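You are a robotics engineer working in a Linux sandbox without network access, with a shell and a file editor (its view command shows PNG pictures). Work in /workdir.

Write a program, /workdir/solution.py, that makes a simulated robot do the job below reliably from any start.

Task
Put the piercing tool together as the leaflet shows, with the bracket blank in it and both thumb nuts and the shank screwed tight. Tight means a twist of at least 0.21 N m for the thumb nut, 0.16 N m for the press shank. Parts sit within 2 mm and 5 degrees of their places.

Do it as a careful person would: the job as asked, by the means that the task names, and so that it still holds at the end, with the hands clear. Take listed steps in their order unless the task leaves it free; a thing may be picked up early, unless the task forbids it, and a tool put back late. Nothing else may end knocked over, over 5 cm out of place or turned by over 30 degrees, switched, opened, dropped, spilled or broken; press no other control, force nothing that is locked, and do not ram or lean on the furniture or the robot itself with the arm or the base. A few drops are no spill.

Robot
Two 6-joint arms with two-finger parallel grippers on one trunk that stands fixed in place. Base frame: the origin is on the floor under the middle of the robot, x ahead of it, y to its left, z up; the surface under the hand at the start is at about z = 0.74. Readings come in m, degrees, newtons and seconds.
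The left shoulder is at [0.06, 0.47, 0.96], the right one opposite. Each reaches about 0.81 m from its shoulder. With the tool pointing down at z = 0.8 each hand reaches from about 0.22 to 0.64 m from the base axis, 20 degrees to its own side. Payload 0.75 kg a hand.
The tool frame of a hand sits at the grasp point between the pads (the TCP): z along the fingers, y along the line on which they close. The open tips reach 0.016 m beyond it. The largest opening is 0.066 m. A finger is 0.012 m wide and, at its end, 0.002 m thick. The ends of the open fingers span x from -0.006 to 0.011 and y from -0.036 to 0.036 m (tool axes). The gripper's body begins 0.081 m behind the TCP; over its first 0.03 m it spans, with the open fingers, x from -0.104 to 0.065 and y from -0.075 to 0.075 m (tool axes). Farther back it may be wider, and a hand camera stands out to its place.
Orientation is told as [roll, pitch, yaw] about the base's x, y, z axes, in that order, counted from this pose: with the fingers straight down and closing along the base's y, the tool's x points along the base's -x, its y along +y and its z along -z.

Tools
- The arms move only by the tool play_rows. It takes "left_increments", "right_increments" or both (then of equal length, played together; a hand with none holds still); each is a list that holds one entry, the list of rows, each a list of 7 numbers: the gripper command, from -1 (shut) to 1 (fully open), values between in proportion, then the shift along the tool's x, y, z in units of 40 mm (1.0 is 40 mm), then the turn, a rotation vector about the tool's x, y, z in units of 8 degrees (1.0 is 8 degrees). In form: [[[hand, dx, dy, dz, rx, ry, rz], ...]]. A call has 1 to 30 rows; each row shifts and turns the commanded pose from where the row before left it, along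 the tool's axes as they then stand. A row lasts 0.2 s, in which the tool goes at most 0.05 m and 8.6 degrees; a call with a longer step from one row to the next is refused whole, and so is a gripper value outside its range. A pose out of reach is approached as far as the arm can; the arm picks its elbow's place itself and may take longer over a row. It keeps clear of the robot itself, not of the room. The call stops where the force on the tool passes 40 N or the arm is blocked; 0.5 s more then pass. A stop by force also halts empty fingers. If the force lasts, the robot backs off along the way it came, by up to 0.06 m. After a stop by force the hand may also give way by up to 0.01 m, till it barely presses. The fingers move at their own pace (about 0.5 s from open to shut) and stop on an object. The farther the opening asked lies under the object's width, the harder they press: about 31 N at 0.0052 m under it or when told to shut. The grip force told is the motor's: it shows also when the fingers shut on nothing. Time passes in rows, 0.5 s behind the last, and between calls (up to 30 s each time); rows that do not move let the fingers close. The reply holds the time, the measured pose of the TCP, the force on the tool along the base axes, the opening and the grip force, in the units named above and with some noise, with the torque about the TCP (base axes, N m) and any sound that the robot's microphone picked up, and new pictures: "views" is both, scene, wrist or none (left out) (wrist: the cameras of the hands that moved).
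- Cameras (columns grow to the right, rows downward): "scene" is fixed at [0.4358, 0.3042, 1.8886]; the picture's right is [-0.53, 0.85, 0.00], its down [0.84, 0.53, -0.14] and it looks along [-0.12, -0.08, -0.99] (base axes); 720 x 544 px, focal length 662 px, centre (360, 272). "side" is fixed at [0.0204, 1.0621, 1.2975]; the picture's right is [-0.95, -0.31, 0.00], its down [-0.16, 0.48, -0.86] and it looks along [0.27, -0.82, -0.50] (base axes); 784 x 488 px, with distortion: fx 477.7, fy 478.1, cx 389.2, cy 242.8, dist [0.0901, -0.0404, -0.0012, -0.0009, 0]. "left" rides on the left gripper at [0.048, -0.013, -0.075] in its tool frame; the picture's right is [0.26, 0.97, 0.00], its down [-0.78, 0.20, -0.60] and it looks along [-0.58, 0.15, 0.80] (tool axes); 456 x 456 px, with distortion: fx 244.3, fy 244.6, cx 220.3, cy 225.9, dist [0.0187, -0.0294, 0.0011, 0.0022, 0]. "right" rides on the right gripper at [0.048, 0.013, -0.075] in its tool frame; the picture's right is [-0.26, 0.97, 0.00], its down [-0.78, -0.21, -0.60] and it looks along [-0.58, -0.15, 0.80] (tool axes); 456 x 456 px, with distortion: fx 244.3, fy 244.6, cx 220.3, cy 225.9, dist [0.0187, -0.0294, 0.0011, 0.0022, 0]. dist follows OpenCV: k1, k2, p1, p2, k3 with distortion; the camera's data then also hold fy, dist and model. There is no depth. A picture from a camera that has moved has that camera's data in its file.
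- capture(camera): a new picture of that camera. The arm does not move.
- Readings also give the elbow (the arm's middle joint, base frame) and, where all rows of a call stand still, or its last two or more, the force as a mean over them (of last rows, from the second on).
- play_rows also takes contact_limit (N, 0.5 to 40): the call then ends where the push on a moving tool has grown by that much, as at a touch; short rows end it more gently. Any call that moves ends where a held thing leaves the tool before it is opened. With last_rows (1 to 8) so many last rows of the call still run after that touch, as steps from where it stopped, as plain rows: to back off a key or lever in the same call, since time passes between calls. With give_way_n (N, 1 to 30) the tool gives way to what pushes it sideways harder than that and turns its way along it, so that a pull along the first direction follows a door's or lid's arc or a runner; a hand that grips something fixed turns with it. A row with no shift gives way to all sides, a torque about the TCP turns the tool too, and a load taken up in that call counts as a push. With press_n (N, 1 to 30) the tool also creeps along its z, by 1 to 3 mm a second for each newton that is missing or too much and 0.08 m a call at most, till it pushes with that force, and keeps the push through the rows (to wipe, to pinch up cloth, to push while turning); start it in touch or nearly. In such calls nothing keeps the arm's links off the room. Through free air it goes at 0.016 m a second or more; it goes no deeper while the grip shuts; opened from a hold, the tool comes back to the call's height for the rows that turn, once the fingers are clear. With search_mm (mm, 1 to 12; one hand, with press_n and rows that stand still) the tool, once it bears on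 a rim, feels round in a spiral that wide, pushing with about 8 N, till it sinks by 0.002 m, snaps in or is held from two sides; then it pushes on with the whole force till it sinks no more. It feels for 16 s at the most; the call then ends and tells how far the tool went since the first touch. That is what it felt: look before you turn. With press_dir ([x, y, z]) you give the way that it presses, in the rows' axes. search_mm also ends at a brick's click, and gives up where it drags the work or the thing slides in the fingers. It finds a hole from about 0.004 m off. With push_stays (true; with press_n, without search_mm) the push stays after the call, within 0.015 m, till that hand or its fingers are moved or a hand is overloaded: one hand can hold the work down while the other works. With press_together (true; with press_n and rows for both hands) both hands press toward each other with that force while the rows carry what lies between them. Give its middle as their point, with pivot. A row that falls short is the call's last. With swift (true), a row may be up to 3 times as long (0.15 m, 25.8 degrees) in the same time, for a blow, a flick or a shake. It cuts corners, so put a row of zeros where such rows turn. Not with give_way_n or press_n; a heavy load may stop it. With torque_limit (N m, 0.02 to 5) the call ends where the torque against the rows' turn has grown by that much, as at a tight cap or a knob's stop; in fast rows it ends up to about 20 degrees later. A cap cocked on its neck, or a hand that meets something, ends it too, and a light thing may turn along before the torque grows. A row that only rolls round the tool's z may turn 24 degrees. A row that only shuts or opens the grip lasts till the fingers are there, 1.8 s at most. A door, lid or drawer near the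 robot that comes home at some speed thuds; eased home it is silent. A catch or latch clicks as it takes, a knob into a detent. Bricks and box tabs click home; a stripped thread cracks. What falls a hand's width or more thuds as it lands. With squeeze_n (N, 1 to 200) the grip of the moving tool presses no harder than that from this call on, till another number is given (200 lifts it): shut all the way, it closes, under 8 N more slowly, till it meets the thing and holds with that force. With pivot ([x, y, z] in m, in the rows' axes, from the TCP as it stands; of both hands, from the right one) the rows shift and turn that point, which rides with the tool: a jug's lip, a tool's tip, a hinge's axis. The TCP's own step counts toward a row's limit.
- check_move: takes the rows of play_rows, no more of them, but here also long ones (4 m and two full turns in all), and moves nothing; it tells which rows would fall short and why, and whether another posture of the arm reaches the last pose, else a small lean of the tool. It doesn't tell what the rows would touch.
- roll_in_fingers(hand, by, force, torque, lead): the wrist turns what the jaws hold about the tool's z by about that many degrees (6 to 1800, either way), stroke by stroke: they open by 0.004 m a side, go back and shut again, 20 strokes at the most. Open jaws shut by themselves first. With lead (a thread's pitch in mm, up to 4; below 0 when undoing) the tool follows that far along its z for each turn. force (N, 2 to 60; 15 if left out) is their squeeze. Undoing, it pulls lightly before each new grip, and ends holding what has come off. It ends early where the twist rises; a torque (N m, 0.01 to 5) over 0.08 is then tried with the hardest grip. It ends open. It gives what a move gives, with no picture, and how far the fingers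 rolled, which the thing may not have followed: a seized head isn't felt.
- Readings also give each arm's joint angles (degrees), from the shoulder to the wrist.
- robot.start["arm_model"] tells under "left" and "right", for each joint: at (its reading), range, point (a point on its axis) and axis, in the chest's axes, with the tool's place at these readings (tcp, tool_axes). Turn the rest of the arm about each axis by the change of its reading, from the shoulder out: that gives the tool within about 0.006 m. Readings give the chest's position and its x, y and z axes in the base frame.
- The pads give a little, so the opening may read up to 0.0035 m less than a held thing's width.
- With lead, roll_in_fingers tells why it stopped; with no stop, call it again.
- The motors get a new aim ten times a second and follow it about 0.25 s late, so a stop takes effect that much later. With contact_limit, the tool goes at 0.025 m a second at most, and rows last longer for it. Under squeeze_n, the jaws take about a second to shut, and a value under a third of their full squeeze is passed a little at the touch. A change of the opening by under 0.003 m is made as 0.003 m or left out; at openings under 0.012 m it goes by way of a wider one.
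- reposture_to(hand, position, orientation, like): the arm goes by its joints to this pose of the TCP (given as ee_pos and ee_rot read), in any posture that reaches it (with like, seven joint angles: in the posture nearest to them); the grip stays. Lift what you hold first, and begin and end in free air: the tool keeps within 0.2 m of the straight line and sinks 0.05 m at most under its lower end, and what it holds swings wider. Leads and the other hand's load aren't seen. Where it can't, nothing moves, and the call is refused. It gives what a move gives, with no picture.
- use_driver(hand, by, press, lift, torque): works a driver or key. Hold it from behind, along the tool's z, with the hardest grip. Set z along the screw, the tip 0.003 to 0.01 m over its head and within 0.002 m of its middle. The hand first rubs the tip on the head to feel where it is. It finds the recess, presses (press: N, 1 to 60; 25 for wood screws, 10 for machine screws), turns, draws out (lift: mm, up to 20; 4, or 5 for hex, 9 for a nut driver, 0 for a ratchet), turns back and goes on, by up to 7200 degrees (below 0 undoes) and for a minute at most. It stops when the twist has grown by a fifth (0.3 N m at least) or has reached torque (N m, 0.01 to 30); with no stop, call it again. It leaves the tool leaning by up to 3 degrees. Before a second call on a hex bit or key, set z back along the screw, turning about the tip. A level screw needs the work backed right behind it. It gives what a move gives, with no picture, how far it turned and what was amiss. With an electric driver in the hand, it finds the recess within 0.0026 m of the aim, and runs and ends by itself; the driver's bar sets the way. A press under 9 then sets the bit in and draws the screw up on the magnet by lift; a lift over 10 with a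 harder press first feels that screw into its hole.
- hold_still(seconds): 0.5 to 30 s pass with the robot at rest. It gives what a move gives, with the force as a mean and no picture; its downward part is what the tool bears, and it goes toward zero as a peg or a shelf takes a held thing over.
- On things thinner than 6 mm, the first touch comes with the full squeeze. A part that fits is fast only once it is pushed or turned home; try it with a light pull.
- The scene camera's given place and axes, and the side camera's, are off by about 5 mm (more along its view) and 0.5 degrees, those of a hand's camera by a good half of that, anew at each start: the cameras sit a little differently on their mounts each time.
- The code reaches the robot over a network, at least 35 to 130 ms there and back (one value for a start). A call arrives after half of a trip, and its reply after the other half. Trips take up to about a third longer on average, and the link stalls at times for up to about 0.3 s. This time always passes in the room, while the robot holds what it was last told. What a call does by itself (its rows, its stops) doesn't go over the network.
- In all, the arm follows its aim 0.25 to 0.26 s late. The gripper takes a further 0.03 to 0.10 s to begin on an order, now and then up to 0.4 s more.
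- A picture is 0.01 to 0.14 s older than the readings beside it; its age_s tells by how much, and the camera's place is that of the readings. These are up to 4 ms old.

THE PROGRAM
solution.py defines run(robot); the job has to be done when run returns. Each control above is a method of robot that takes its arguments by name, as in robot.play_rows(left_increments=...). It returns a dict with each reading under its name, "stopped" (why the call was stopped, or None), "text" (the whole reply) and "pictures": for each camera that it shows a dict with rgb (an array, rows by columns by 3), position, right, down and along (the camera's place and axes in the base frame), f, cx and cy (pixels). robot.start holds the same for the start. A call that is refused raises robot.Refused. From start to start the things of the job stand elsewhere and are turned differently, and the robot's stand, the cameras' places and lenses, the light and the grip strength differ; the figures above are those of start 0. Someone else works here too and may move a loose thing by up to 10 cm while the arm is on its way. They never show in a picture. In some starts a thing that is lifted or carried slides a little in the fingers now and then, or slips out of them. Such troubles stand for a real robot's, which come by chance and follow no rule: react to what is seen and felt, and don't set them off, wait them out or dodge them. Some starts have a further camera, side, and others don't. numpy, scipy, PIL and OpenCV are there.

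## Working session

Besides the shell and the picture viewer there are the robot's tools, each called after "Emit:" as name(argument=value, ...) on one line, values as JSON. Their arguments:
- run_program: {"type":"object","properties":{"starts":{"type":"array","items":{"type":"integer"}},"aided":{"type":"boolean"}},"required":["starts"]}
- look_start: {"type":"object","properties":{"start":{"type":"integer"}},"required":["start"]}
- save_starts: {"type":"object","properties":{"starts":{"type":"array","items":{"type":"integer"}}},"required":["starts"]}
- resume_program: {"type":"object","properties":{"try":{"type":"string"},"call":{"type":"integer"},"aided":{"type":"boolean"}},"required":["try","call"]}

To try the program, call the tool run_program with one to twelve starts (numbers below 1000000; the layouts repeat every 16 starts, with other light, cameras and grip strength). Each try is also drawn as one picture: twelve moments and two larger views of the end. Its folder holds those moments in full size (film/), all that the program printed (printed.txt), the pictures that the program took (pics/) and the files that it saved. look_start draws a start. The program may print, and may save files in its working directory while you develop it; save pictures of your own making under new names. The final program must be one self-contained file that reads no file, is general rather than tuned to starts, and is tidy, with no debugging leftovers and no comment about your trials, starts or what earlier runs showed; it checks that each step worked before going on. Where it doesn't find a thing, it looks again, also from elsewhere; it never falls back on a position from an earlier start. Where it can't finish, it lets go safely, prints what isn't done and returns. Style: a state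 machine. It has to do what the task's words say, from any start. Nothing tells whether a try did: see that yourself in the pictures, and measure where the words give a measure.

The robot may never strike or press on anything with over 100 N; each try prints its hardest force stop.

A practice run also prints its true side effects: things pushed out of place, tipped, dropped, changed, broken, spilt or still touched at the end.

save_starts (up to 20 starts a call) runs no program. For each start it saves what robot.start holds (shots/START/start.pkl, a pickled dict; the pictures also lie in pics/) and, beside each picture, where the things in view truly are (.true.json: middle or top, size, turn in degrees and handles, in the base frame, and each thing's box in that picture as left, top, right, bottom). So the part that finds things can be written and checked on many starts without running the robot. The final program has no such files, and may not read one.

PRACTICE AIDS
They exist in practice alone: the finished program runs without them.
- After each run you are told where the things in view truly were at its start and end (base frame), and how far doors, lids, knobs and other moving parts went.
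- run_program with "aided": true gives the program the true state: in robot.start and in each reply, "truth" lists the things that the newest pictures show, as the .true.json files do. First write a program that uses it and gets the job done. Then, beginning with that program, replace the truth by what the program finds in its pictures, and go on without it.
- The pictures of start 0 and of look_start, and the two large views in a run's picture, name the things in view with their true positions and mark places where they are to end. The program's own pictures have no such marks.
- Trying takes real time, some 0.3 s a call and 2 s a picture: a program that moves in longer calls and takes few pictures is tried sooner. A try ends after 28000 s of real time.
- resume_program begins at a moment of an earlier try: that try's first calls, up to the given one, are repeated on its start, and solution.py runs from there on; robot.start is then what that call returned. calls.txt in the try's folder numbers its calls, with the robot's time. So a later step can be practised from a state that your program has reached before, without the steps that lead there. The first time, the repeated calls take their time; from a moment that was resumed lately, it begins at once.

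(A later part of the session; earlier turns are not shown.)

```bash
cd /workdir && cat src/s55_clear.py src/s60_bench.py src/s65_plan.py
```

```text
# ------------------------------------------------------------------ keeping clear of things

FAR_ENOUGH = 30 * MM


def lattice(first, second, *counts):
    """Points all through the solid between two rectangles."""
    u, v, w = (grid.reshape(-1, 1) for grid in np.meshgrid(*[np.linspace(0, 1, n) for n in counts]))
    a, b, c, d = first[:, None] * (1 - w) + second[:, None] * w
    return ((a * (1 - u) + b * u) * (1 - v) + (d * (1 - u) + c * u) * v) * MM


def hand_points(side, opening):
    """Points all over a hand in the tool's frame, and the margin that each has to keep."""
    y, camera = opening / MM / 2, -13 if side == "left" else 13
    fingers, body = [], []
    for s in (1, -1):
        knuckle = rectangle(-20, 18, s * (y + 4.9), s * (y + 25.3), -35)
        fingers.append(lattice(rectangle(-1.9, 8.4, s * y, s * (y + 2.5), 16.5), knuckle, 3, 2, 10))
        body.append(lattice(rectangle(-26, 28, s * (y + 9), s * (y + 28), -48),
                            rectangle(-28, 15, s * (y + 9), s * (y + 32), -75), 4, 2, 3))
    for (x0, x1, y0, y1, z0, z1), counts in (((-28, 30, -75, 75, -81, -81), (5, 11, 1)),
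                                             ((38, 65, camera - 10, camera + 10, -68, -90), (3, 3, 2)),
                                             ((-108, -60, -22, 22, -96, -134), (4, 4, 2)),
                                             ((-38, 30, -35, 35, -110, -230), (2, 3, 5))):
        body.append(lattice(rectangle(x0, x1, y0, y1, z0), rectangle(x0, x1, y0, y1, z1), *counts))
    fingers, body = np.vstack(fingers), np.vstack(body)
    return np.vstack([fingers, body]), np.concatenate([np.zeros(len(fingers)), np.full(len(body), 3 * MM)])


def part_points(shape):
    return np.vstack([shape.corners, shape.points[::4]])


def carry_all(poses, points):
    return (points @ poses[:, :3, :3].transpose(0, 2, 1) + poses[:, None, :3, 3]).astype(np.float32)


class Obstacles:
    """Solids, each continued straight down to the table: what is clear of them can be reached from above."""

    def __init__(self, bodies):
        self.groups = []
        for shape, T, margin in bodies:
            solids = []
            for corners, _ in shape.solids:
                tops = carry(T, corners)
                planes = ConvexHull(np.vstack([tops, tops * [1, 1, 0]])).equations
                solids.append((np.unique(planes.round(6), axis=0) - [0, 0, 0, margin]).astype(np.float32))
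            corners = carry(T, shape.corners)
            self.groups.append(((corners.min(0) - margin) * [1, 1, 0], corners.max(0) + margin, solids))

    def gaps(self, points, far=FAR_ENOUGH):
        """The distance of each point from the nearest solid, told up to far."""
        flat = points.reshape(-1, 3)
        gaps, least, most = np.full(len(flat), far, np.float32), flat.min(0) - far, flat.max(0) + far
        x, y, z = np.ascontiguousarray(flat.T)
        for low, high, solids in self.groups:
            if (low < most).all() and (high > least).all():
                near = np.nonzero((z < high[2] + far) & (x > low[0] - far) & (x < high[0] + far)
                                  & (y > low[1] - far) & (y < high[1] + far))[0]
                close = flat[near].T
                gaps[near] = np.min([gaps[near]] + [(planes[:, :3] @ close + planes[:, 3:]).max(0) for planes in solids], 0)
        return gaps.reshape(points.shape[:-1])

    def crowding(self, side, opening, tools):
        """What it costs to have the hand at each of the poses: infinity where it would touch something."""
        points, margins = hand_points(side, opening)
        points = carry_all(tools, points)
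        gaps = self.gaps(points, 12 * MM) - margins
        closeness = np.clip(1 - gaps / (8 * MM), 0, 1) ** 2
        over_table = (points[..., 2] - TABLE - 2.5 * margins).min(1)
        return np.where((gaps.min(1) < 0.8 * MM) | (over_table < 0.3 * MM), np.inf, 2 * closeness.max(1) + 0.1 * closeness.sum(1))


# ------------------------------------------------------------------ what is on the table

WALL = Shape(500).box(0, 100, -1500, 1500, 0, 1500)
WORK_AREA = ((MAP_POINTS[..., 0] > 0.19) & (MAP_POINTS[..., 0] < 0.74) & (MAP_POINTS[..., 1] > -0.44)
             & (MAP_POINTS[..., 1] < 0.72))


class Thing(Frame):
    def __init__(self, room, kind, rest, place, shift, turn):
        super().__init__(room, np.eye(4), np.zeros((6, 6)))
        self.kind, self.examined, self.failures = kind, False, []
        self.lay(room, rest, place, shift, turn)

    def lay(self, room, rest, place, shift, turn):
        """It rests on the table, within about shift (mm) and turn (degrees) of the place."""
        T = rest.at(*place)
        spread = spread_of(np.array([shift, shift, 0.15]), np.array([0.05, 0.05, turn if rest.period else 0]))
        self.put(room, T, carried_spread(lever(T[:3, 3] - [*place[:2], TABLE]), spread))
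        self.rest = rest

    @property
    def place(self):
        return self.rest.place_of(self.pose)

    @property
    def middle(self):
        return carry(self.pose, self.kind.shape.middle)

    def doubt(self, other):
        """The standard deviation of its position relative to another frame."""
        return np.sqrt(np.trace(carried_spread(self.seen_from(other)[1][:3], self.belief.spread)))


class View:
    """A picture with the camera that took it; it holds as long as that camera stays where it is."""

    def __init__(self, bench, camera, picture):
        self.bench, self.belief, self.camera, self.picture = bench, bench.belief, camera, picture
        self.hand = camera.parent if isinstance(camera.parent, Hand) else None
        self.fingers = [(finger_shape(self.hand.opening), self.hand.pose, 1.5 * MM)] if self.hand else []

    def _hiding(self, bodies):
        def hidden(points):
            found = np.zeros(len(points), bool)
            for shape, T, margin in bodies:
                change = inverse(T) @ camera
                ahead = np.nonzero(~found)[0]
                found[ahead] = shape.hides(carry(change, points[ahead]), change[:3, 3], margin)
            return found

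        camera = self.camera.pose
        return hidden

    def _in_front_of(self, thing):
        """The bodies that may hide a part of the thing."""
        eye, bodies = self.camera.pose[:3, 3], self.fingers + self.bench.robot_bodies(self.hand)
        ray = thing.middle - eye
        for other in self.bench.things:
            way = other.middle - eye
            apart = length(way - ray * np.clip(way @ ray / (ray @ ray), 0, 1))
            if other is not thing and apart < other.kind.shape.radius + thing.kind.shape.radius:
                bodies.append((other.kind.shape, other.pose, 0.3 * MM))
        return bodies

    def fit(self, thing, jump=0, stand_in_for=None):
        """The thing's outline, sought as far away as it is in doubt or may have jumped (in its parent's axes)."""
        expected, rows = thing.seen_from(self.camera)
        turned = axes_change(self.camera.pose[:3, :3].T @ thing.parent.pose[:3, :3])
        spread = carried_spread(rows, self.belief.spread) + thing.kind.roughness
        wide = spread + carried_spread(turned, jump + np.zeros((6, 6)))
        outline = fit_outline(self.picture, thing.kind.shape, expected, wide, self._hiding(self._in_front_of(stand_in_for or thing)))
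        if outline:
            outline.jumped = self._evidence(outline, wide) - self._evidence(outline, spread) > 4
        return outline

    @staticmethod
    def _evidence(outline, spread):
        mix = np.eye(6) + spread @ outline.information
        return 0.5 * (outline.pull @ np.linalg.solve(mix, spread @ outline.pull) - np.linalg.slogdet(mix)[1])

    def _accept(self, frame, outline, roughness):
        blur = np.linalg.inv(np.eye(6) + outline.information @ roughness)
        self.belief.update(frame.seen_from(self.camera)[1], blur @ outline.information, blur @ outline.pull)

    def observe(self, thing, jump=0):
        """Improves the belief by this sight of the thing: True if it was seen, False if missed, None if out of view."""
        outline = self.fit(thing, jump)
        if outline is None:
            return None
        if outline.share < thing.kind.least_share:
            return False
        if outline.jumped:
            thing.loosen(jump)
        self._accept(thing, outline, thing.kind.roughness)
        return True

    def observe_fingers(self):
        """Learns how the camera sits on the hand."""
        fingers, roughness = Frame(self.hand, np.eye(4), np.zeros((6, 6))), spread_of(0.15, 0.1)
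        expected, rows = fingers.seen_from(self.camera)
        outline = fit_outline(self.picture, self.fingers[0][0], expected,
                              carried_spread(rows, self.belief.spread) + roughness, self._hiding([]))
        if outline and outline.share > 0.5:
            self._accept(fingers, outline, roughness)
        self.belief.remove(fingers)


class Bench:
    """All that the program knows: the hands, the things and the bare parts of the table."""

    def __init__(self, robot):
        self.robot, self.belief = robot, Belief()
        self.room = Room(self.belief)
        self.hands = [Hand(robot, side, self.belief) for side in SIDES]
        self.scene_camera = Frame(self.room, Picture(robot.start["pictures"]["scene"]).told_pose, spread_of(6, 0.5))
        self.things = []
        self.top = np.zeros(MAP_SIZE, bool)
        self.unseen = WORK_AREA.copy()
        self.strange = np.zeros(MAP_SIZE, bool)

    def first(self, kind):
        return next((thing for thing in self.things if thing.kind is kind), None)

    def fitted(self, kind):
        base = self.first(BASE)
        return base if kind is BASE else next(thing for thing in self.things if thing.kind is kind and thing.parent is base)

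    def loose(self):
        return [thing for thing in self.things if thing.parent is self.room and thing.kind not in (BASE, LEAFLET)]

    def forget(self, thing):
        self.things.remove(thing)
        self.belief.remove(thing)

    def robot_bodies(self, but=None):
        return [(TRUNK, np.eye(4), 8 * MM)] + [(arm_shape(hand.side, hand.true_joints), np.eye(4), 8 * MM)
                                               for hand in self.hands if hand is not but]

    def obstacles(self, but=None):
        far_edge = MAP_POINTS[self.top][:, 0].max(initial=0.66)
        bodies = [(TRUNK, np.eye(4), 8 * MM), (WALL, pose(p=(far_edge, 0, 0)), 0.0)]
        for thing in self.things:
            if thing is not but and not isinstance(thing.parent, Hand):
                margin = 10 * MM if thing.kind is LEAFLET else 2 * MM if thing in self.loose() else 0.0
                bodies.append((thing.kind.shape, thing.pose, margin))
        return Obstacles(bodies)

    def look(self, hand):
        return View(self, hand.camera, hand.capture())

    def look_from_above(self):
        return View(self, self.scene_camera, Picture(self.robot.capture(camera="scene")["pictures"]["scene"]))

    def survey(self, view):
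        """Forgets the loose things that are seen to be gone and notes what else the view shows on the table."""
        loose = self.loose()
        screens = self.robot_bodies(view.hand) + [(shape, T, 12 * MM) for shape, T, _ in view.fingers]
        screens += [(thing.kind.shape, thing.pose, 14 * MM if thing.kind is LEAFLET else 4 * MM)
                    for thing in self.things if thing not in loose]
        table = TableView(view.picture, view.camera.pose, screens)
        free = table.known.copy()
        for thing in loose:
            shape, reach = thing.kind.shape, 4 * MM + 2 * thing.doubt(view.camera)
            if table.shows(shape, thing.pose) and table.bare(shape, thing.pose, reach):
                self.forget(thing)
            else:
                free &= ~table.silhouette(shape, thing.pose, reach)
        once = [kind for kind in (BASE, LEAFLET) if self.first(kind)]
        for find in table.search([kind for kind in KINDS if kind not in once], free):
            self._note(find, table)
            free &= ~table.silhouette(find.kind.shape, find.pose, 8 * MM)
        self.top |= table.top
        self.unseen &= ~table.in_sight
        self.strange = np.where(table.known, free & (table.matter > 0.5), self.strange)

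    def _note(self, find, table):
        kind, (x, y, yaw) = find.kind, find.place
        if kind in TWINS:
            kind = TOP_PLATE if table.lightness(kind.shape, find.pose) > 0.18 else PUNCH_PLATE
        if kind is BASE:
            yaw = wrapped(yaw + 90 * DEG, np.pi) - 90 * DEG
        shift = 12 if kind in (BASE, LEAFLET) else 3.5
        turn = np.clip(2.5 * MM / kind.shape.radius / DEG, 2, 7)
        self.things.append(Thing(self.room, kind, kind.rests[find.kind.rests.index(find.rest)], (x, y, yaw), shift, turn))

    def examine(self, view, thing):
        """Tells a loose thing from its twin and its two ends apart; returns whether it was seen where expected."""
        x, y, yaw = thing.place
        guesses = [(thing.kind, thing.rest, yaw)]
        if thing.rest.period > np.pi:
            guesses.append((thing.kind, thing.rest, yaw + np.pi))
        if thing.kind in TWINS:
            guesses.append((TWINS[thing.kind], TWINS[thing.kind].rests[0], yaw))
        if len(guesses) > 1:
            merits = []
            for kind, rest, turned in guesses:
                rival = Thing(self.room, kind, rest, (x, y, turned), 4, 5)
                outline = view.fit(rival, stand_in_for=thing)
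                merits.append(outline.merit if outline else -1)
                self.belief.remove(rival)
            if np.argmax(merits) > 0:
                thing.kind, rest, yaw = guesses[np.argmax(merits)]
                thing.lay(self.room, rest, (x, y, yaw), 4, 5)
        thing.examined = bool(view.observe(thing, spread_of(np.array([4, 4, 0]), np.array([0, 0, 4 * (thing.rest.period > 0)]))))
        return thing.examined


# ------------------------------------------------------------------ planning how a part gets to its seat

LOOK_RISE, HOVER = 45 * MM, 8 * MM
COST_OF_A_STOP, STEEPEST = 4.0, 56 * DEG


def spins(kind, upright):
    """The turns about its own axis that leave a part as it is, and its y axis level."""
    angles = np.arange(0, 360, 15) if kind.round and upright else [0] if kind.period > np.pi else [0, 180]
    return np.array([pose(rot_z(angle * DEG)) for angle in angles])


def grasps(kind):
    """The tool's poses on a part that are worth trying."""
    leans = [0, 3, 6, 10, 15, 20, 26, 32, 38, 44] + ([50, 56, 70, 90, 110] if len(kind.rests) > 1 else [])
    tools = [kind.grip.tool(lean * DEG) for lean in sorted({*leans, *(-lean for lean in leans)})]
    if kind.period > np.pi:
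        across = pose(p=kind.grip.middle) @ pose(rot_z(np.pi), -rot_z(np.pi) @ kind.grip.middle)
        tools += [across @ tool for tool in tools]
    return np.array(tools)


def posture_costs(side, tools, rise):
    """What it costs the arm to be at the tool poses and to rise from there."""
    cost = sum(strain(joints_for(side, raised(tools, height))) for height in (0, rise))
    slant = np.arccos(np.clip(-tools[..., 2, 2], -1, 1))
    return np.where(slant > STEEPEST + 0.5 * DEG, np.inf, cost + (slant / (32 * DEG)) ** 2)


def holding_costs(side, tools, rise, obstacles, opening):
    cost = posture_costs(side, tools, rise)
    possible = np.isfinite(cost)
    if possible.any():
        cost[possible] += obstacles.crowding(side, opening, tools[possible])
    return cost


class Leg:
    """One carry: the hand takes the part, turned by spin, at grasp; to its seat, or to a stop (rest, place) on the table."""

    def __init__(self, thing, hand, spin, grasp, stop, cost):
        self.thing, self.hand, self.spin, self.grasp, self.stop, self.cost = thing, hand, spin, grasp, stop, cost


class Planner:
    """Finds the cheapest way of a loose part to a step's seat, if need be with stops on the table for a new grip."""

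    def __init__(self, bench, thing, step):
        self.bench, self.thing, self.step, self.kind = bench, thing, step, thing.kind
        self.obstacles = bench.obstacles(but=thing)
        self.grasps = grasps(self.kind)

    def table_costs(self, side, tools):
        return holding_costs(side, tools, LOOK_RISE, self.obstacles, self.kind.grip.to_take)

    def seats(self):
        return self.bench.fitted(self.step.host).pose @ self.step.seat @ spins(self.kind, True)

    def seat_costs(self, side, grasps):
        """For each grasp and each turn of the part on its seat."""
        step = self.step
        tools = raised(self.seats()[None] @ grasps[:, None], step.drop)
        cost = holding_costs(side, tools, step.entry + HOVER - step.drop, self.obstacles, self.kind.grip.to_let_go)
        cost += (tilt_of(tools) / (25 * DEG)) ** 2
        if step.torque:
            cost += np.where(tilt_of(tools) > 4 * DEG, 12, 0)
        return cost

    def _taking_costs(self, side):
        """For each grasp and each of the part's spins as it lies."""
        tools = (self.thing.pose @ spins(self.kind, self.thing.rest is self.kind.rests[0]))[None] @ self.grasps[:, None]
        cost = self.table_costs(side, tools)
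        for failed in self.thing.failures:
            cost += 1.5 * (np.einsum("...ij,ij->...", tools[..., :3, :3], failed[:3, :3]) > 1 + 2 * np.cos(20 * DEG))
        return cost

    def _stops(self):
        """The rests and places where the part has room on bare table, and what each costs."""
        clear = cv2.erode((self.bench.top & ~self.bench.unseen).astype(np.uint8), disc(24 * MM)) > 0
        strange = cv2.morphologyEx(self.bench.strange.astype(np.uint8), cv2.MORPH_OPEN, disc(4 * MM))
        clear &= cv2.dilate(strange, disc(14 * MM)) == 0
        spots = [(x, y) for x in np.arange(0.215, 0.56, 0.022) for y in np.arange(-0.2, 0.46, 0.022)]
        stops, costs = [], []
        for rest in self.kind.rests[self.kind is PUNCH:2 if self.kind in (PUNCH, SHANK) else 1]:
            places = [(x, y, yaw) for x, y in spots for yaw in np.arange(0, rest.period + 1e-9, rest.period / 12 or 1)[:12]]
            points = carry_all(np.array([rest.at(*place) for place in places]), part_points(self.kind.shape)[::2])
            cells = np.round((points[..., :2] - MAP_CORNER) / CELL).astype(int)
            on_table = np.nonzero(clear[cells[..., 0], cells[..., 1]].all(1))[0]
            gaps = self.obstacles.gaps(points[on_table]).min(1) if len(on_table) else []
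            for k, gap in zip(on_table, gaps):
                if gap > 6 * MM:
                    stops.append((rest, places[k]))
                    costs.append(COST_OF_A_STOP + 1.5 * (1 - gap / FAR_ENOUGH) ** 2)
        return stops, np.array(costs)

    def _tools_at(self, stops):
        poses = np.array([rest.at(*place) for rest, place in stops])[:, None] @ spins(self.kind, stops[0][0] is self.kind.rests[0])
        return poses[:, None] @ self.grasps[:, None]

    def _by_way_of_stops(self, taking, seating):
        """The costs of finishing from each hold (hand and grasp) and the first stop on the way; None for no stop."""
        stops, stop_costs = self._stops()
        if not stops:
            return seating, None
        groups = [[stop for stop in stops if stop[0] is rest] for rest in self.kind.rests]
        holds = np.vstack([np.hstack([posture_costs(side, tools, LOOK_RISE).min(2) for side in SIDES])
                           for tools in map(self._tools_at, filter(None, groups))])
        checked = set()
        while True:
            finishing, choices = seating, []
            for _ in range(2):
                leaving = holds + finishing
                through = holds + (leaving.min(1) + stop_costs)[:, None]
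                choices.append((np.where(through.min(0) < seating, through.argmin(0), -1), leaving))
                finishing = np.minimum(seating, through.min(0))
            hold, way = (taking + finishing).argmin(), []
            for first_stops, leaving in reversed(choices):
                if first_stops[hold] < 0:
                    break
                way.append(first_stops[hold])
                hold = leaving[way[-1]].argmin()
            if checked.issuperset(way) or np.isinf((taking + finishing).min()):
                return finishing, stops[way[0]] if way else None
            for k in set(way) - checked:
                tools = self._tools_at([stops[k]])[0]
                holds[k] = np.hstack([self.table_costs(side, tools).min(1) for side in SIDES])
                checked.add(k)

    def first_leg(self):
        """The first carry of the cheapest way; None if there is no way."""
        by_spin = np.vstack([self._taking_costs(side) for side in SIDES])
        taking = by_spin.min(1)
        finishing, stop = np.hstack([self.seat_costs(side, self.grasps).min(1) for side in SIDES]), None
        if (taking + finishing).min() > taking.min() + finishing.min() + COST_OF_A_STOP:
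            finishing, stop = self._by_way_of_stops(taking, finishing)
        hold = (taking + finishing).argmin()
        if np.isinf(taking[hold] + finishing[hold]):
            return None
        hand, grasp = divmod(hold, len(self.grasps))
        spin = spins(self.kind, self.thing.rest is self.kind.rests[0])[by_spin[hold].argmin()]
        return Leg(self.thing, self.bench.hands[hand], spin, self.grasps[grasp], stop, taking[hold] + finishing[hold])
```

```bash
cd /workdir && cat src/s70_moves.py src/s80_job.py dev.py mk.py build.py ed.py m.py
```

```text
# ------------------------------------------------------------------ moving a hand

class Trouble(Exception):
    """Something did not go as it should."""


class Route:
    """Finds a way for a hand and what it holds through free air: straight up, across and straight down."""
    ROOMY = 22 * MM

    def __init__(self, bench, hand):
        self.hand, self.obstacles = hand, bench.obstacles()
        self.points = hand_points(hand.side, hand.opening)[0]
        if hand.held:
            self.points = np.vstack([self.points, carry(hand.held.local, part_points(hand.held.kind.shape))])

    def gaps(self, tools):
        points = carry_all(tools, self.points)
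        return np.minimum(self.obstacles.gaps(points), points[..., 2] - TABLE).min(1)

    def _column(self, T, extra):
        """The joints from T straight up till there is room, and extra beyond that, as far as the arm reaches."""
        tools = np.array([raised(T, height) for height in np.arange(0, 0.3, 0.01)])
        joints = joints_for(self.hand.side, tools)
        within_reach = np.append(np.isfinite(strain(joints[1:])), False).argmin()
        roomy = np.append(self.gaps(tools) >= self.ROOMY, True).argmax()
        return joints[:min(within_reach, roomy + int(extra / 0.01)) + 1]

    def _across(self, first, last, pull):
        """From first to last by way of postures that are drawn in towards the shoulder by that share."""
        drawn_in = [q + pull * np.array([0, -5 * DEG - q[1], 100 * DEG - q[2], -q[3], 80 * DEG - q[4], 0]) for q in (first, last)]
        corners = [first, *drawn_in, last]
        return np.vstack([first] + [np.linspace(a, b, int(np.abs(b - a).max() / (2 * DEG)) + 2)[1:] for a, b in zip(corners, corners[1:])])

    def to(self, T):
        """The readings along the best way to the tool pose T."""
        hand, best = self.hand, (np.inf, None)
        for extra in (0, 0.04, 0.1):
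            up, down = self._column(hand.pose, extra), self._column(T, extra)[::-1]
            up[0] = hand.true_joints
            for pull in (0, 0.2, 0.5, 1):
                across = self._across(up[-1], down[0], pull)
                tools = np.array([tool_at(hand.side, q) for q in across])
                gaps, way = self.gaps(tools), np.linalg.norm(np.diff(tools[:, :3, 3], axis=0), axis=1)
                cost = 0.01 * (len(up) + len(down)) + (way + 0.002) @ (1 + 60 * np.clip(1 - gaps[1:] / self.ROOMY, 0, 1) ** 2)
                if cost < best[0] and gaps.min() >= min(8 * MM, 0.7 * gaps[0], 0.7 * gaps[-1]):
                    best = cost, np.vstack([up, across, down])
        if best[1] is None:
            raise Trouble("no free way for the " + hand.side + " hand")
        return np.array([q - hand.joint_errors(q) for q in best[1][1:-1]] + [hand.reading_at(T)])


def travel(bench, hand, T):
    stopped = hand.follow(Route(bench, hand).to(T))
    if stopped:
        raise Trouble(stopped)


def glide(hand, T, pace=15 * MM):
    stopped = hand.follow(hand.line_to(T, hand.business_end), pace)
    if stopped:
        raise Trouble(stopped)


def miss(hand, T):
    """How far the hand's business end is from where it would be with the tool at T."""
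    return carry(T, hand.business_end) - carry(hand.pose, hand.business_end)


def settle(hand, T, tolerance, slack=1.5 * MM, tries=5):
    """Goes to T again until the hand is within the tolerance sideways and within the slack of its height."""
    for _ in range(tries):
        off = miss(hand, T)
        if length(off[:2]) < tolerance and abs(off[2]) < slack and length(between(hand.pose, T)[3:]) < 1.5 * DEG:
            return True
        glide(hand, T)
    return False


def lower(hand, T, stride, push):
    """Goes down to T in strides, unless something holds the hand up with about that push; returns the way left."""
    bias, lag = hand.bias, push * hand.softness()
    due = left = -miss(hand, T)[2]
    while left > 0.9 * MM and left - due < lag:
        due = max(due - stride, min(due - 1.5 * MM, 0), left - lag - stride / 2)
        glide(hand, raised(T, due), stride / 2.5)
        hand.bias, left = bias, -miss(hand, T)[2]
    return left


def park(bench, hand):
    end = 1 if hand.side == "left" else -1
    T = pose(rot_z(end * 90 * DEG) @ TOOL_DOWN, (0.06, end * 0.72, 1.04))
    if length(miss(hand, T)) > 40 * MM:
        travel(bench, hand, T)
    if not hand.aim_known:
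        hand.reset_aim()


def viewpoint(bench, hand, point, distance, shunned=()):
    """A tool pose from which the camera sees the point clear of the fingers, unlike the shunned poses; or None."""
    mount = hand.camera.local
    sight = mount[:3, :3] @ [0, -0.37, 0.93]
    tools, costs = [], []
    for yaw in np.arange(0, 360, 15) * DEG:
        for pitch in np.array([-45, -30, -15, 0, 15, 30]) * DEG:
            R = rot_z(yaw) @ rot_y(pitch) @ TOOL_DOWN
            for stretch in (1, 1.25, 1.5):
                tools.append(pose(R, point - R @ (mount[:3, 3] + stretch * distance * sight)))
                costs.append(3 * (stretch - 1) + 4 * (1 + (R @ sight)[2]))
    tools = np.array(tools)
    costs = costs + posture_costs(hand.side, tools, 10 * MM)
    for other in shunned:
        costs += 4 * np.exp(2 * (np.einsum("nij,ij->n", tools[:, :3, :3], other[:3, :3]) - 3))
    possible = np.nonzero(np.isfinite(costs))[0]
    if len(possible):
        possible = possible[Route(bench, hand).gaps(tools[possible]) > 20 * MM]
    return tools[possible[costs[possible].argmin()]] if len(possible) else None


# ------------------------------------------------------------------ the job

SLIP = spread_of(np.array([2.5, 0.1, 3]), np.array([0.5, 7, 0.5]))


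class Job:
    """The state machine: each state is a method that returns the next state, or None at the end."""

    def __init__(self, robot):
        self.bench = Bench(robot)
        self.steps = list(STEPS)
        self.leg = None
        self.tries = 0

    # ---- looking around

    def clear_view(self):
        for hand in self.bench.hands:
            park(self.bench, hand)
        return self.bench.look_from_above()

    def look_at(self, hand, point, distance, shunned=()):
        """Takes the hand's camera to a view of the point, the other hand out of the way; None if it cannot get there."""
        T = viewpoint(self.bench, hand, point, distance, shunned)
        if T is None:
            return None
        self.make_room_for(hand)
        travel(self.bench, hand, T)
        return self.bench.look(hand)

    def make_room_for(self, hand):
        for other in self.bench.hands:
            if other is not hand:
                park(self.bench, other)

    def sweep(self, least_area):
        """Looks with the hands' cameras at the parts of the table that have not been seen."""
        bench, tried = self.bench, np.zeros(MAP_SIZE, bool)
        for _ in range(8):
            on_top = cv2.dilate(bench.top.astype(np.uint8), disc(30 * MM)) > 0
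            unseen = bench.unseen & on_top & ~tried
            for kind in (BASE, LEAFLET):
                if bench.first(kind):
                    unseen &= ~footprint(bench.first(kind), 45 * MM)
            unseen = cv2.morphologyEx(unseen.astype(np.uint8), cv2.MORPH_OPEN, disc(10 * MM))
            area = cv2.GaussianBlur(unseen.astype(np.float32), (0, 0), 30) * (2 * np.pi * (30 * CELL) ** 2)
            if area.max() < least_area:
                break
            point = MAP_POINTS[np.unravel_index(area.argmax(), MAP_SIZE)].astype(float)
            tried |= np.linalg.norm(MAP_POINTS - point, axis=2) < 60 * MM
            view = self.look_at(bench.hands[0 if point[1] > 0 else 1], point, 0.3)
            if view:
                if bench.first(BASE):
                    view.observe(bench.first(BASE))
                bench.survey(view)

    def take_stock(self):
        bench = self.bench
        view = self.clear_view()
        bench.survey(view)
        base = bench.first(BASE)
        if base is None or not view.observe(base):
            raise Trouble("the base is not in sight")
        for hand in reversed(bench.hands):
            poses = []
            for distance in (0.3, 0.26, 0.22):
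                view = self.look_at(hand, base.middle, distance, poses)
                if view:
                    poses.append(hand.pose)
                    view.observe_fingers()
                    view.observe(base)
                    view.observe(bench.first(LEAFLET))
        view = self.clear_view()
        view.observe(base)
        for thing in bench.loose():
            bench.forget(thing)
        bench.survey(view)
        self.sweep(0.002)
        return self.choose

    # ---- getting a part

    def choose(self):
        if not self.steps:
            return self.finish
        bench, step = self.bench, self.steps[0]
        self.tries += 1
        if self.tries > 12:
            raise Trouble("too many tries")
        bench.survey(self.clear_view())
        legs = [Planner(bench, thing, step).first_leg() for thing in bench.loose() if thing.kind is step.kind]
        self.leg = min(filter(None, legs), key=lambda leg: leg.cost, default=None)
        if self.leg is None:
            raise Trouble("no way to get the " + step.name)
        return self.pick

    def pick(self):
        bench, leg = self.bench, self.leg
        hand, thing, grip = leg.hand, leg.thing, leg.thing.kind.grip

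        def tool():
            return thing.pose @ leg.spin @ leg.grasp

        expected, kind = tool(), thing.kind
        hand.set_opening(WIDEST)
        travel(bench, hand, raised(expected, LOOK_RISE))
        view = bench.look(hand)
        view.observe(bench.first(BASE))
        if not bench.examine(view, thing):
            bench.forget(thing)
            bench.survey(view)
            return self.choose
        for other in bench.loose():
            if other is not thing and length(other.middle - thing.middle) < other.kind.shape.radius + 90 * MM:
                view.observe(other)
        if (thing.kind is not kind or length(between(expected, tool())[3:]) > 30 * DEG
                or np.isinf(Planner(bench, thing, self.steps[0]).table_costs(hand.side, tool()[None])[0])):
            return self.choose
        hand.set_opening(grip.to_take)
        glide(hand, raised(tool(), 20 * MM))
        settle(hand, raised(tool(), 20 * MM), 2 * MM)
        left = lower(hand, tool(), 10 * MM, 5)
        if left < 3 * MM and bench.look(hand).observe(thing):
            settle(hand, tool(), 1.2 * MM)
            hand.set_opening(0)
            if -4.5 * MM < hand.opening - grip.width < 2 * MM:
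                self.take_into_hand()
                return self.lift
        thing.failures.append(tool())
        hand.set_opening(grip.to_take)
        glide(hand, raised(hand.pose, LOOK_RISE))
        return self.choose

    def take_into_hand(self):
        """The fingers have shut: they have centred the part and laid it square to themselves."""
        hand, thing = self.leg.hand, self.leg.thing
        grip = thing.kind.grip
        local = thing.seen_from(hand)[0] @ self.leg.spin
        middle, across = carry(local, grip.middle), local[:3, 1] * np.sign(local[1, 1])
        R = rot_exp(np.cross(across, [0, 1, 0])) @ local[:3, :3]
        local = pose(R, middle * [1, 0, 1] - R @ grip.middle)
        thing.put(hand, local, carried_spread(lever(local[:3, 3] - grip.pad), spread_of(np.array([0.6, 0.3, 0.6]), np.array([1, 2, 1]))))
        hand.hold(thing)

    def watch_held(self, view):
        """Sees how the part now sits in the fingers."""
        thing = view.hand.held
        pivot = lever(thing.local[:3, 3] - thing.kind.grip.pad)
        thing.loosen(carried_spread(pivot, spread_of(0.05, 0.15)))
        if not any(view.observe(thing, carried_spread(pivot, scale * SLIP)) for scale in (1, 6)):
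            raise Trouble("the " + thing.kind.name + " is not seen in the fingers")

    def lift(self):
        hand = self.leg.hand
        glide(hand, raised(hand.pose, 30 * MM), 6 * MM)
        self.watch_held(self.bench.look(hand))
        return self.set_down if self.leg.stop else self.bring

    def let_go(self, hand, rise):
        hand.set_opening(hand.held.kind.grip.to_let_go)
        hand.hold(None)
        glide(hand, raised(hand.pose, rise), 8 * MM)

    def set_down(self):
        bench, hand, thing = self.bench, self.leg.hand, self.leg.thing
        rest, place = self.leg.stop
        poses = rest.at(*place) @ spins(thing.kind, rest is thing.kind.rests[0])
        costs = Planner(bench, thing, self.steps[0]).table_costs(hand.side, raised(poses @ inverse(thing.local), 1 * MM))
        goal = poses[costs.argmin()]
        travel(bench, hand, raised(goal, 15 * MM) @ inverse(thing.local))
        view = bench.look(hand)
        view.observe(bench.first(BASE))
        self.watch_held(view)
        glide(hand, raised(goal, 6 * MM) @ inverse(thing.local))
        lower(hand, raised(goal, -8 * MM) @ inverse(thing.local), 4 * MM, thing.kind.weight + 3)
        thing.lay(bench.room, rest, rest.place_of(thing.pose), 1.5, 2)
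        thing.failures = []
        self.let_go(hand, 35 * MM)
        return self.choose

    # ---- fitting it

    def tool_over_seat(self, height):
        step, thing = self.steps[0], self.leg.thing
        return raised(self.bench.fitted(step.host).pose @ step.seat @ self.spin, height) @ inverse(thing.local)

    def watch_tool(self, view):
        """Sees where the base and the parts on it are from here."""
        base = self.bench.first(BASE)
        for thing in self.bench.things:
            if thing is base or thing.parent is base and thing.kind in (DIE_PLATE, PUNCH_PLATE, TOP_PLATE):
                view.observe(thing)

    def bring(self):
        bench, hand, thing, step = self.bench, self.leg.hand, self.leg.thing, self.steps[0]
        costs = Planner(bench, thing, step).seat_costs(hand.side, inverse(thing.local)[None])[0]
        self.spin = spins(thing.kind, True)[costs.argmin()]
        travel(bench, hand, self.tool_over_seat(step.entry + HOVER))
        return self.insert

    def insert(self):
        bench, hand, thing, step = self.bench, self.leg.hand, self.leg.thing, self.steps[0]
        for attempt in range(5):
            for _ in range(3):
                view = bench.look(hand)
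                self.watch_tool(view)
                self.watch_held(view)
                goal = self.tool_over_seat(step.entry + 3 * MM)
                near = length(miss(hand, goal)[:2]) < 2.5 * MM and length(miss(hand, goal)) < 5 * MM
                settle(hand, goal, 0.6 * MM, 2 * MM)
                if near:
                    break
            weight, depth = thing.kind.weight, min(4 * MM, step.entry - step.drop)
            left = lower(hand, self.tool_over_seat(step.entry - depth), 3.5 * MM, weight + 4)
            if step.torque:
                return self.screw
            if left < 2 * MM:
                left = lower(hand, self.tool_over_seat(step.drop + 2 * MM), 10 * MM, weight + 8)
                if left < 2 * MM:
                    left = lower(hand, self.tool_over_seat(step.drop - 5 * MM * (not step.drop)), 3.5 * MM, weight + 3)
                    if left < (2 if step.drop else 7) * MM:
                        return self.release
            glide(hand, self.tool_over_seat(step.entry + 5 * MM), 6 * MM)
        raise Trouble("the " + step.name + " does not go in")

    def screw(self):
        bench, hand, thing, step = self.bench, self.leg.hand, self.leg.thing, self.steps[0]
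        for _ in range(4):
            hand.note(bench.robot.roll_in_fingers(hand=hand.side, by=720, force=20, torque=0.3, lead=1.25))
            hand.guess_aim()
        raise Trouble("screw")

    def release(self):
        bench, hand, thing, step = self.bench, self.leg.hand, self.leg.thing, self.steps[0]
        base, host = bench.first(BASE), bench.fitted(step.host)
        thing.put(base, inverse(base.pose) @ host.pose @ step.seat, spread_of(np.array([0.6, 0.6, 0.3]), np.array([0.2, 0.2, 0.5])))
        self.let_go(hand, step.entry + HOVER)
        return self.check

    def check(self):
        bench, hand, thing, step = self.bench, self.leg.hand, self.leg.thing, self.steps[0]
        view = self.look_at(hand, thing.middle, 0.13 + 0.6 * thing.kind.shape.radius)
        self.watch_tool(view)
        if not view.observe(thing, spread_of(np.array([1.5, 1.5, 3]), 3)):
            raise Trouble("the " + step.name + " is not seen on its seat")
        self.steps.pop(0)
        self.tries = 0
        return self.choose

    def finish(self):
        self.clear_view()


def footprint(thing, margin):
    mask = np.zeros(MAP_SIZE, np.uint8)
    fill_hull(mask, (carry(thing.pose, thing.kind.shape.corners)[:, :2] - MAP_CORNER) / CELL)
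    return cv2.dilate(mask, disc(margin)) > 0


def run(robot):
    job = Job(robot)
    state = job.take_stock
    while state:
        state = state()
"""development wrapper: logs, overlays, checkpoints"""
import sys,os,pickle,time,traceback,io,glob
sys.path.insert(0,'/workdir')
import core
from core import *
np.set_printoptions(precision=1,suppress=True,linewidth=200)
U=np.array([1e3]*3+[1/DEG]*3)
class G: calls=0; t=0; log=None; views=[]; n=0; job=None; truth=None; rec=[]
def log(*a):
    s=' '.join(str(x) for x in a)
    if G.log: G.log.write(f'[{G.calls} {G.t:.0f}s] {s}\n');G.log.flush()
    else: print(s)
class Proxy:
    def __init__(s,r): s._r=r;s.start=r.start;s.Refused=r.Refused
    def __getattr__(s,n):
        f=getattr(s._r,n)
        def g(**k):
            G.calls+=1;o=f(**k);G.t=o.get('t',G.t)
            ex=[l for l in o['text'].split('\n') if not l.startswith(('t:','left_','right_','chest','left joints','right joints')) and l.strip()]
            ex=[l for l in ex if 'as much as was asked' not in l]
            if ex and n!='capture': log('   reply',n,ex)
            if o.get('truth'): G.truth=o['truth']
            return o
        return g
CONST={}
def consts():
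    for k in core.KINDS:
        CONST['k'+k.name]=k
        for i,r in enumerate(k.rests): CONST[f'r{k.name}{i}']=r
    for i,s in enumerate(core.STEPS): CONST[f's{i}']=s
consts();IDS={id(v):k for k,v in CONST.items()}
class Pk(pickle.Pickler):
    def persistent_id(s,o):
        if isinstance(o,Proxy) or getattr(o,'is_robot',0) is True: return 'robot'
        if isinstance(o,dict) and 'text' in o and 'stopped' in o: return 'reply'
        if isinstance(o,np.ndarray) and o.shape==MAP_SIZE and o.dtype==bool: return ('m',np.packbits(o).tobytes())
        return IDS.get(id(o))
def save(o,f):
    import zlib;b=io.BytesIO();Pk(b).dump(o);open(f,'wb').write(zlib.compress(b.getvalue(),1))
def load(f,robot=None):
    import zlib
    class Un(pickle.Unpickler):
        def persistent_load(s,p):
            if isinstance(p,tuple): return np.unpackbits(np.frombuffer(p[1],np.uint8))[:MAP_SIZE[0]*MAP_SIZE[1]].reshape(MAP_SIZE)>0
            return robot if p=='robot' else getattr(robot,'start',None) if p=='reply' else CONST[p]
    return Un(io.BytesIO(zlib.decompress(open(f,'rb').read()))).load()
def wrap(owner,name):
    def deco(g):
        f=getattr(owner,name);setattr(owner,name,lambda *a,**k:g(f,*a,**k))
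    return deco
@wrap(Picture,'__init__')
def _(f,p,d):
    f(p,d);p.data={k:v for k,v in d.items() if k!='rgb'}
@wrap(View,'__init__')
def _(f,v,*a):
    f(v,*a);v.id=G.calls;v.marks=[];flush();G.views=[v]
    if G.log and G.job: save((G.job,v.hand.side if v.hand else 'scene',v.picture.data,cv2.imencode('.png',v.picture.rgb.astype(np.uint8))[1]),f'w/v{v.id}.pk')
def overlay(v):
    a=cv2.resize(v.picture.rgb[:,:,::-1].astype(np.uint8),None,fx=2,fy=2,interpolation=cv2.INTER_CUBIC)
    a=cv2.LUT(a,(255*(np.arange(256)/255)**.75).astype(np.uint8))
    for o in v.marks:
        for p,fd in zip(o.pixels,o.found):
            x,y=np.round(2*p+.5).astype(int)
            if 0<=x<a.shape[1]-1 and 0<=y<a.shape[0]-1: a[y:y+2,x:x+2]=(0,255,0) if fd>.4 else (0,0,255)
    cv2.putText(a,str(v.id),(8,30),0,1,(0,255,255),2);return a
def flush():
    for v in G.views:
        if G.log: cv2.imwrite(f'w/o{v.id}.jpg',overlay(v),[cv2.IMWRITE_JPEG_QUALITY,92])
    G.views=[]
@wrap(View,'fit')
def _(f,v,thing,*a,**k):
    o=f(v,thing,*a,**k);v.last=o;return o
@wrap(View,'observe')
def _(f,v,thing,*a,**k):
    E=thing.seen_from(v.camera)[0];r=f(v,thing,*a,**k);o=v.last
    if o:
        v.marks.append(o);R=(v.hand.pose[:3,:3].T if isinstance(thing.parent,Hand) else np.eye(3))@v.camera.pose[:3,:3]
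        log(f'   see{v.id} {thing.kind.name} {r} {o.share:.2f} n{o.spans.sum():.0f} d{length(o.deviation):.1f}'+' JUMP'*bool(o.jumped),axes_change(R)@between(E,o.pose)*U)
    return r
def tname(t):
    x,y,a=t.place;return f"{t.kind.name.replace('piercing ','').replace('brass ','').replace('thumb ','').replace('wooden ','').replace('bracket ','').replace('press ','')}{'/'*t.kind.rests.index(t.rest)}({x*1e3:.0f},{y*1e3:.0f}"+(f",{a/DEG:.0f})" if t.rest.period else ")")
@wrap(Bench,'survey')
def _(f,b,v,*a,**k):
    old=list(b.things);t0=time.process_time();r=f(b,v,*a,**k)
    log(f'   survey{v.id} {time.process_time()-t0:.1f}s +',' '.join(tname(t) for t in b.things if t not in old),'-',' '.join(tname(t) for t in old if t not in b.things));return r
@wrap(Planner,'first_leg')
def _(f,p,*a,**k):
    t0=time.process_time();l=f(p,*a,**k)
    log(f'   plan {tname(p.thing)} {time.process_time()-t0:.1f}s',l and f"{l.hand.side} lean {np.arctan2(-l.grasp[0,2],-l.grasp[2,2])/DEG:.0f} cost {l.cost:.1f} stop {l.stop and (p.kind.rests.index(l.stop[0]),np.array(l.stop[1])*[1e3,1e3,1/DEG])}");return l
@wrap(Arm,'follow')
def _(f,h,path,*a,**k):
    q0=h.joints;r=f(h,path,*a,**k);T=tool_at(h.side,path[-1]);d=length(T[:3,3]-tool_at(h.side,q0)[:3,3])
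    G.rec.append(dict(call=G.calls,side=h.side,q0=q0,goal=path[-1],q=h.joints,aim=h.aim,bias=h.bias.copy(),heading=h.heading,k=k,a=a,r=r,f=h.force))
    log(f'   move {h.side[0]} {d*1e3:.1f} off',between(T,h.read_pose)*U,'F',h.force,'b',h.bias/DEG,*k.values(),r[:18] if r else '');return r
@wrap(Arm,'set_opening')
def _(f,h,o,**k):
    r=f(h,o,**k);log(f'   grip {h.side[0]} {o*1e3:.1f} -> {h.opening*1e3:.1f}',h.reply[h.side+'_grasp_force'],k or '');return r
def go(robot,resume=None,until=None,first=None,hook=None):
    os.makedirs('w',exist_ok=True);G.log=open('log.txt','w');R=Proxy(robot)
    if resume:
        job,name,G.calls=load(resume,R);name=first or name
        for h in job.bench.hands:
            if h.side+'_joint angles' in robot.start: h.note(robot.start)
    else: job,name=Job(R),'take_stock'
    G.job=job;state=getattr(job,name)
    if hook: hook(job)
    try:
        while state:
            name=state.__name__;save((job,name,G.calls),f'w/c{G.calls}_{name}.pk')
            log('STATE',name,job.steps[0].name if job.steps else '',f'cpu {time.process_time():.0f}')
            if until and until(job,name): break
            state=job.advance(state) if hasattr(job,'advance') else state()
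    except Exception as e:
        log('EXC',traceback.format_exc());print('EXC',repr(e)[:200],traceback.format_exc().split('\n')[-4].strip()[:90])
    finally:
        flush();pickle.dump(G.rec,open('rec.pkl','wb'))
        print('end',name,job.steps[0].name if job.steps else 'ALL',f'calls {G.calls} t {G.t:.0f} cpu {time.process_time():.0f}')

class FakeRobot:
    is_robot=True;start=None
def view_at(run,n):
    """the job and the view as they were at picture n of a run"""
    job,side,d,png=load(f'/workdir/runs/{run}/w/v{n}.pk',FakeRobot());b=job.bench;d['rgb']=cv2.imdecode(png,1)
    return job,View(b,b.scene_camera if side=='scene' else b.hands[SIDES.index(side)].camera,Picture(d))
import sys,build
build.build('/workdir/core.py')
open('/workdir/solution.py','w').write("import os\nos.environ['OPENBLAS_NUM_THREADS']='1'\nimport sys; sys.path.insert(0,'/workdir')\nfrom dev import *\n"+(sys.argv[2]+'\n' if len(sys.argv)>2 else '')+"def run(robot):\n    go(robot,"+(sys.argv[1] if len(sys.argv)>1 else '')+")\n")
import glob,sys
def build(out,pat='/workdir/src/s*.py',extra=''):
    s=''.join(open(f).read() for f in sorted(glob.glob(pat)))
    open(out,'w').write(s.rstrip()+'\n'+extra)
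if __name__=='__main__': build('/workdir/core.py')
def sub(f,a,b,n=1):
    import glob
    f=glob.glob('/workdir/src/'+f+'*.py')[0] if f[0]=='s' and f[1].isdigit() else f
    s=open(f).read();assert s.count(a)>=1,(f,a);assert n==0 or s.count(a)==1,('many',f,a);open(f,'w').write(s.replace(a,b))
def between_marks(f,a,b,new):
    import glob
    f=glob.glob('/workdir/src/'+f+'*.py')[0] if f[0]=='s' and f[1].isdigit() else f
    s=open(f).read();i=s.index(a);j=s.index(b,i+1) if b else len(s);open(f,'w').write(s[:i]+new+s[j:])
import sys,cv2,os
from mont import mont
# m.py cols scale item[:x0,y0,x1,y1] ...
if os.path.exists('v/a.png'): os.remove('v/a.png')
I=[]
for a in sys.argv[3:]:
    p,_,b=a.partition(':');i=cv2.imread(p if '.' in p else f'v/e{p}.png')
    if b: x0,y0,x1,y1=map(int,b.split(','));i=i[y0:y1,x0:x1]
    I.append(i)
mont(I,int(sys.argv[1]),'v/a.png',float(sys.argv[2]))
```

View /workdir/start0/pics/000_scene.png

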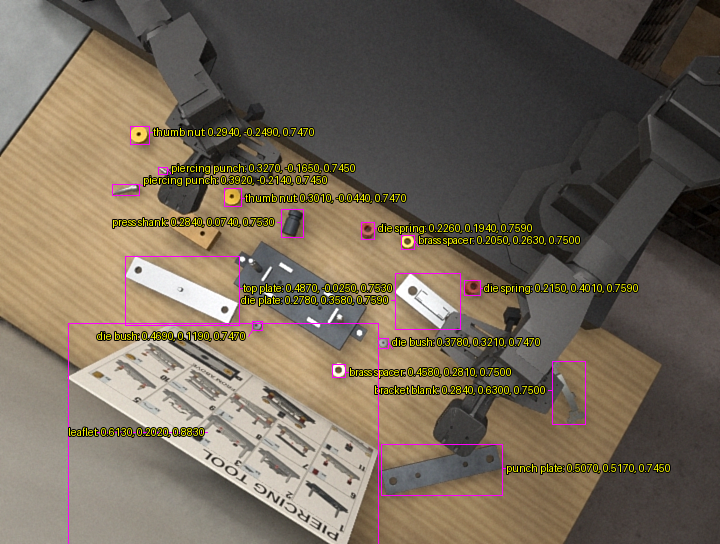

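```bash
cd /workdir && ls runs runs/011_start0 runs/011_start0/w | head -80; grep -n "STATE" runs/011_start0/log.txt | head -40; tail -40 runs/011_start0/log.txt
```

```text
runs:
002_start0
003_start0
004_start1
004_start5
004_start9
005_start0
005_start1
005_start2
005_start3
005_start4
005_start5
005_start6
005_start7
006_start14
007_start14
008_start0
009_start2
009_start5
010_start0
010_start1
010_start4
010_start7
011_start0
011_start13
011_start15
011_start6

runs/011_start0:
calls.txt
film
film.png
log.txt
pics
printed.txt
rec.pkl
solution.py
w

runs/011_start0/w:
c0_take_stock.pk
c102_release.pk
c104_check.pk
c106_choose.pk
c108_pick.pk
c118_lift.pk
c120_bring.pk
c121_insert.pk
c30_choose.pk
c32_pick.pk
c42_lift.pk
c44_bring.pk
c46_insert.pk
c58_release.pk
c60_check.pk
c62_choose.pk
c64_pick.pk
c68_choose.pk
c71_pick.pk
c83_lift.pk
c85_bring.pk
c86_insert.pk
o106.jpg
o108.jpg
o111.jpg
o117.jpg
o12.jpg
o120.jpg
o122.jpg
o127.jpg
o134.jpg
o14.jpg
o145.jpg
o151.jpg
o165.jpg
o18.jpg
o20.jpg
o23.jpg
o25.jpg
o27.jpg
1:[0 0s] STATE take_stock die plate cpu 0
32:[30 109s] STATE choose die plate cpu 12
36:[32 114s] STATE pick die plate cpu 13
49:[42 131s] STATE lift die plate cpu 13
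52:[44 133s] STATE bring die plate cpu 14
54:[46 142s] STATE insert die plate cpu 14
68:[58 158s] STATE release die plate cpu 14
71:[60 160s] STATE check die plate cpu 14
76:[62 165s] STATE choose die bush on the right cpu 15
81:[64 171s] STATE pick die bush on the right cpu 15
87:[68 182s] STATE choose die bush on the right cpu 16
92:[71 190s] STATE pick die bush on the right cpu 16
106:[83 210s] STATE lift die bush on the right cpu 17
109:[85 213s] STATE bring die bush on the right cpu 17
111:[86 216s] STATE insert die bush on the right cpu 17
132:[102 232s] STATE release die bush on the right cpu 18
135:[104 234s] STATE check die bush on the right cpu 18
140:[106 241s] STATE choose die bush on the left cpu 18
144:[108 248s] STATE pick die bush on the left cpu 19
157:[118 263s] STATE lift die bush on the left cpu 19
160:[120 266s] STATE bring die bush on the left cpu 20
162:[121 272s] STATE insert die bush on the left cpu 20
[145 297s]    see145 die plate True 0.77 n1760 d2.6 [-0.3  0.2  0.2 -0.1  0.3  0. ]
[145 297s]    see145 die bush True 0.70 n121 d0.3 [-0.2 -0.1 -0.1  0.2 -0.8  0. ]
[146 298s]    move l 3.5 off [-0.4 -0.7  0.6 -0.3 -0.1  0.1] F [0.  0.3 1.9] b [ 0.  -0.3  0.3  0.1  0.  -0.4] 
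[147 300s]    move l 4.2 off [-0.2 -0.6  1.1 -0.3  0.1  0.2] F [-0.5  1.7  5.6] b [ 0.1 -0.3  0.1  0.   0.1 -0.4] 
[148 301s]    move l 2.7 off [-0.2 -0.7  2.6 -0.2  0.   0.2] F [-0.9  0.6  7.2] b [ 0.  -0.4  0.1  0.1  0.2 -0.4] 
[149 302s]    move l 4.1 off [-0.1 -0.7  4.  -0.3 -0.   0.1] F [-2.9  2.9 10.7] b [ 0.  -0.5  0.1  0.1  0.2 -0.4] 
[150 303s]    move l 7.0 off [-1.5  0.1 -1.7 -0.   0.2 -0.5] F [ 0.2 -0.2 -3.8] b [ 0.  -0.1  0.3  0.1  0.1 -0.2] 
[151 304s]    see151 base True 0.82 n978 d1.3 [-0.1 -0.2 -0.3 -0.2 -0.1 -0. ]
[151 304s]    see151 die plate True 0.80 n1742 d2.9 [-0.3  0.1  0.2  0.1  0.3 -0.1]
[151 304s]    see151 die bush True 0.71 n116 d0.1 [-0.2 -0.   0.1 -0.  -0.2 -0. ]
[152 305s]    move l 1.0 off [-0.2 -0.7  0.4 -0.2  0.1 -0.2] F [ 0.3  0.8 -0.9] b [ 0.  -0.1  0.3 -0.   0.1 -0. ] 
[153 306s]    move l 1.5 off [-0.3  0.6 -0.2  0.2  0.1 -0.3] F [-1.8  1.5  0.7] b [ 0.  -0.1  0.3  0.   0.1  0. ] 
[154 307s]    move l 0.7 off [-0.   0.4 -0.2  0.2  0.1  0. ] F [ 0.3  1.1 -0.1] b [ 0.  -0.1  0.2  0.   0.1  0. ] 
[155 308s]    move l 3.5 off [ 0.2 -0.1  0.2 -0.  -0.1  0.1] F [-1.6  1.3  0.9] b [ 0.  -0.1  0.2  0.1  0.1 -0. ] 
[156 309s]    move l 3.3 off [ 0.6  0.   2.  -0.1 -0.1  0.2] F [-1.   1.9  4.2] b [ 0.  -0.2  0.2  0.1  0.2 -0. ] 
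[157 310s]    move l 3.5 off [ 0.7  0.2  3.4 -0.  -0.2  0.2] F [-2.7  3.1  6.5] b [ 0.  -0.4  0.2  0.1  0.2 -0.1] 
[158 311s]    move l 1.6 off [ 0.6  0.2  1.4  0.  -0.2  0.2] F [-1.9  1.8  5.6] b [ 0.  -0.2  0.2  0.1  0.2 -0.1] 
[159 312s]    move l 3.0 off [ 0.6  0.2  2.9  0.  -0.2  0.2] F [-2.4  2.2  6.7] b [ 0.  -0.3  0.2  0.1  0.2 -0.1] 
[160 313s]    move l 4.5 off [ 0.5  0.2  4.4 -0.  -0.2  0.2] F [-3.2  3.4  9.3] b [ 0.  -0.5  0.2  0.1  0.3 -0.1] 
[161 314s]    move l 5.9 off [ 0.6  0.2  5.8 -0.  -0.3  0.1] F [-3.2  4.1 11.5] b [ 0.  -0.6  0.2  0.1  0.4 -0.1] 
[162 315s]    move l 7.4 off [ 0.6  0.1  7.2 -0.1 -0.3  0.1] F [-4.4  4.5 12.5] b [ 0.  -0.8  0.3  0.1  0.4 -0.1] 
[163 316s]    move l 3.1 off [ 0.5  0.2  3.1 -0.  -0.2  0.1] F [-3.  2.  7.] b [ 0.  -0.4  0.2  0.1  0.3 -0.1] 
[164 318s]    move l 7.4 off [-1.   1.  -0.6  0.3  0.3  0.2] F [ 0.8 -0.3 -2.6] b [ 0.  -0.   0.3  0.1  0.3 -0.1] 
[165 318s]    see165 base True 0.84 n998 d1.2 [ 0.2  0.1 -0.2 -0.1 -0.1 -0. ]
[165 318s]    see165 die plate True 0.80 n1748 d2.5 [-0.1 -0.1  0.2  0.1  0.3 -0. ]
[165 318s]    see165 die bush True 0.70 n127 d0.3 [ 0.5  0.  -0.7 -0.2  0.7 -0. ]
[166 319s]    move l 1.8 off [-0.3 -0.1 -0.1 -0.1 -0.   0.2] F [ 1.8 -1.8 -1.7] b [-0.  -0.   0.3  0.1  0.2 -0.1] 
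[167 321s]    move l 3.6 off [ 1.2 -1.   2.6 -0.4 -0.3  0.3] F [-0.5  0.9  0.8] b [ 0.  -0.3  0.3  0.   0.2 -0.2] 
[168 322s]    move l 5.2 off [ 1.1 -1.1  1.2 -0.3 -0.3  0.2] F [-3.1  2.2  2.2] b [-0.  -0.1  0.3  0.   0.1 -0.2] 
[169 323s]    move l 3.0 off [ 1.1 -1.   2.6 -0.2 -0.4  0.1] F [-2.9  1.6  4.2] b [-0.  -0.3  0.3  0.1  0.2 -0.3] 
[170 325s]    move l 4.4 off [ 1.4 -1.1  4.1 -0.4 -0.4  0.1] F [-3.   1.7  6.8] b [ 0.  -0.4  0.3  0.1  0.2 -0.2] 
[171 326s]    move l 7.0 off [ 0.1 -0.7 -0.5 -0.1  0.   0.1] F [ 0.9 -0.6 -2.7] b [-0.   0.   0.3  0.   0.2 -0.2] 
[171 326s] EXC Traceback (most recent call last):
  File "/workdir/dev.py", line 112, in go
    state=job.advance(state) if hasattr(job,'advance') else state()
                                                            ~~~~~^^
  File "/workdir/core.py", line 1950, in insert
    raise Trouble("the " + step.name + " does not go in")
core.Trouble: the die bush on the left does not go in
```

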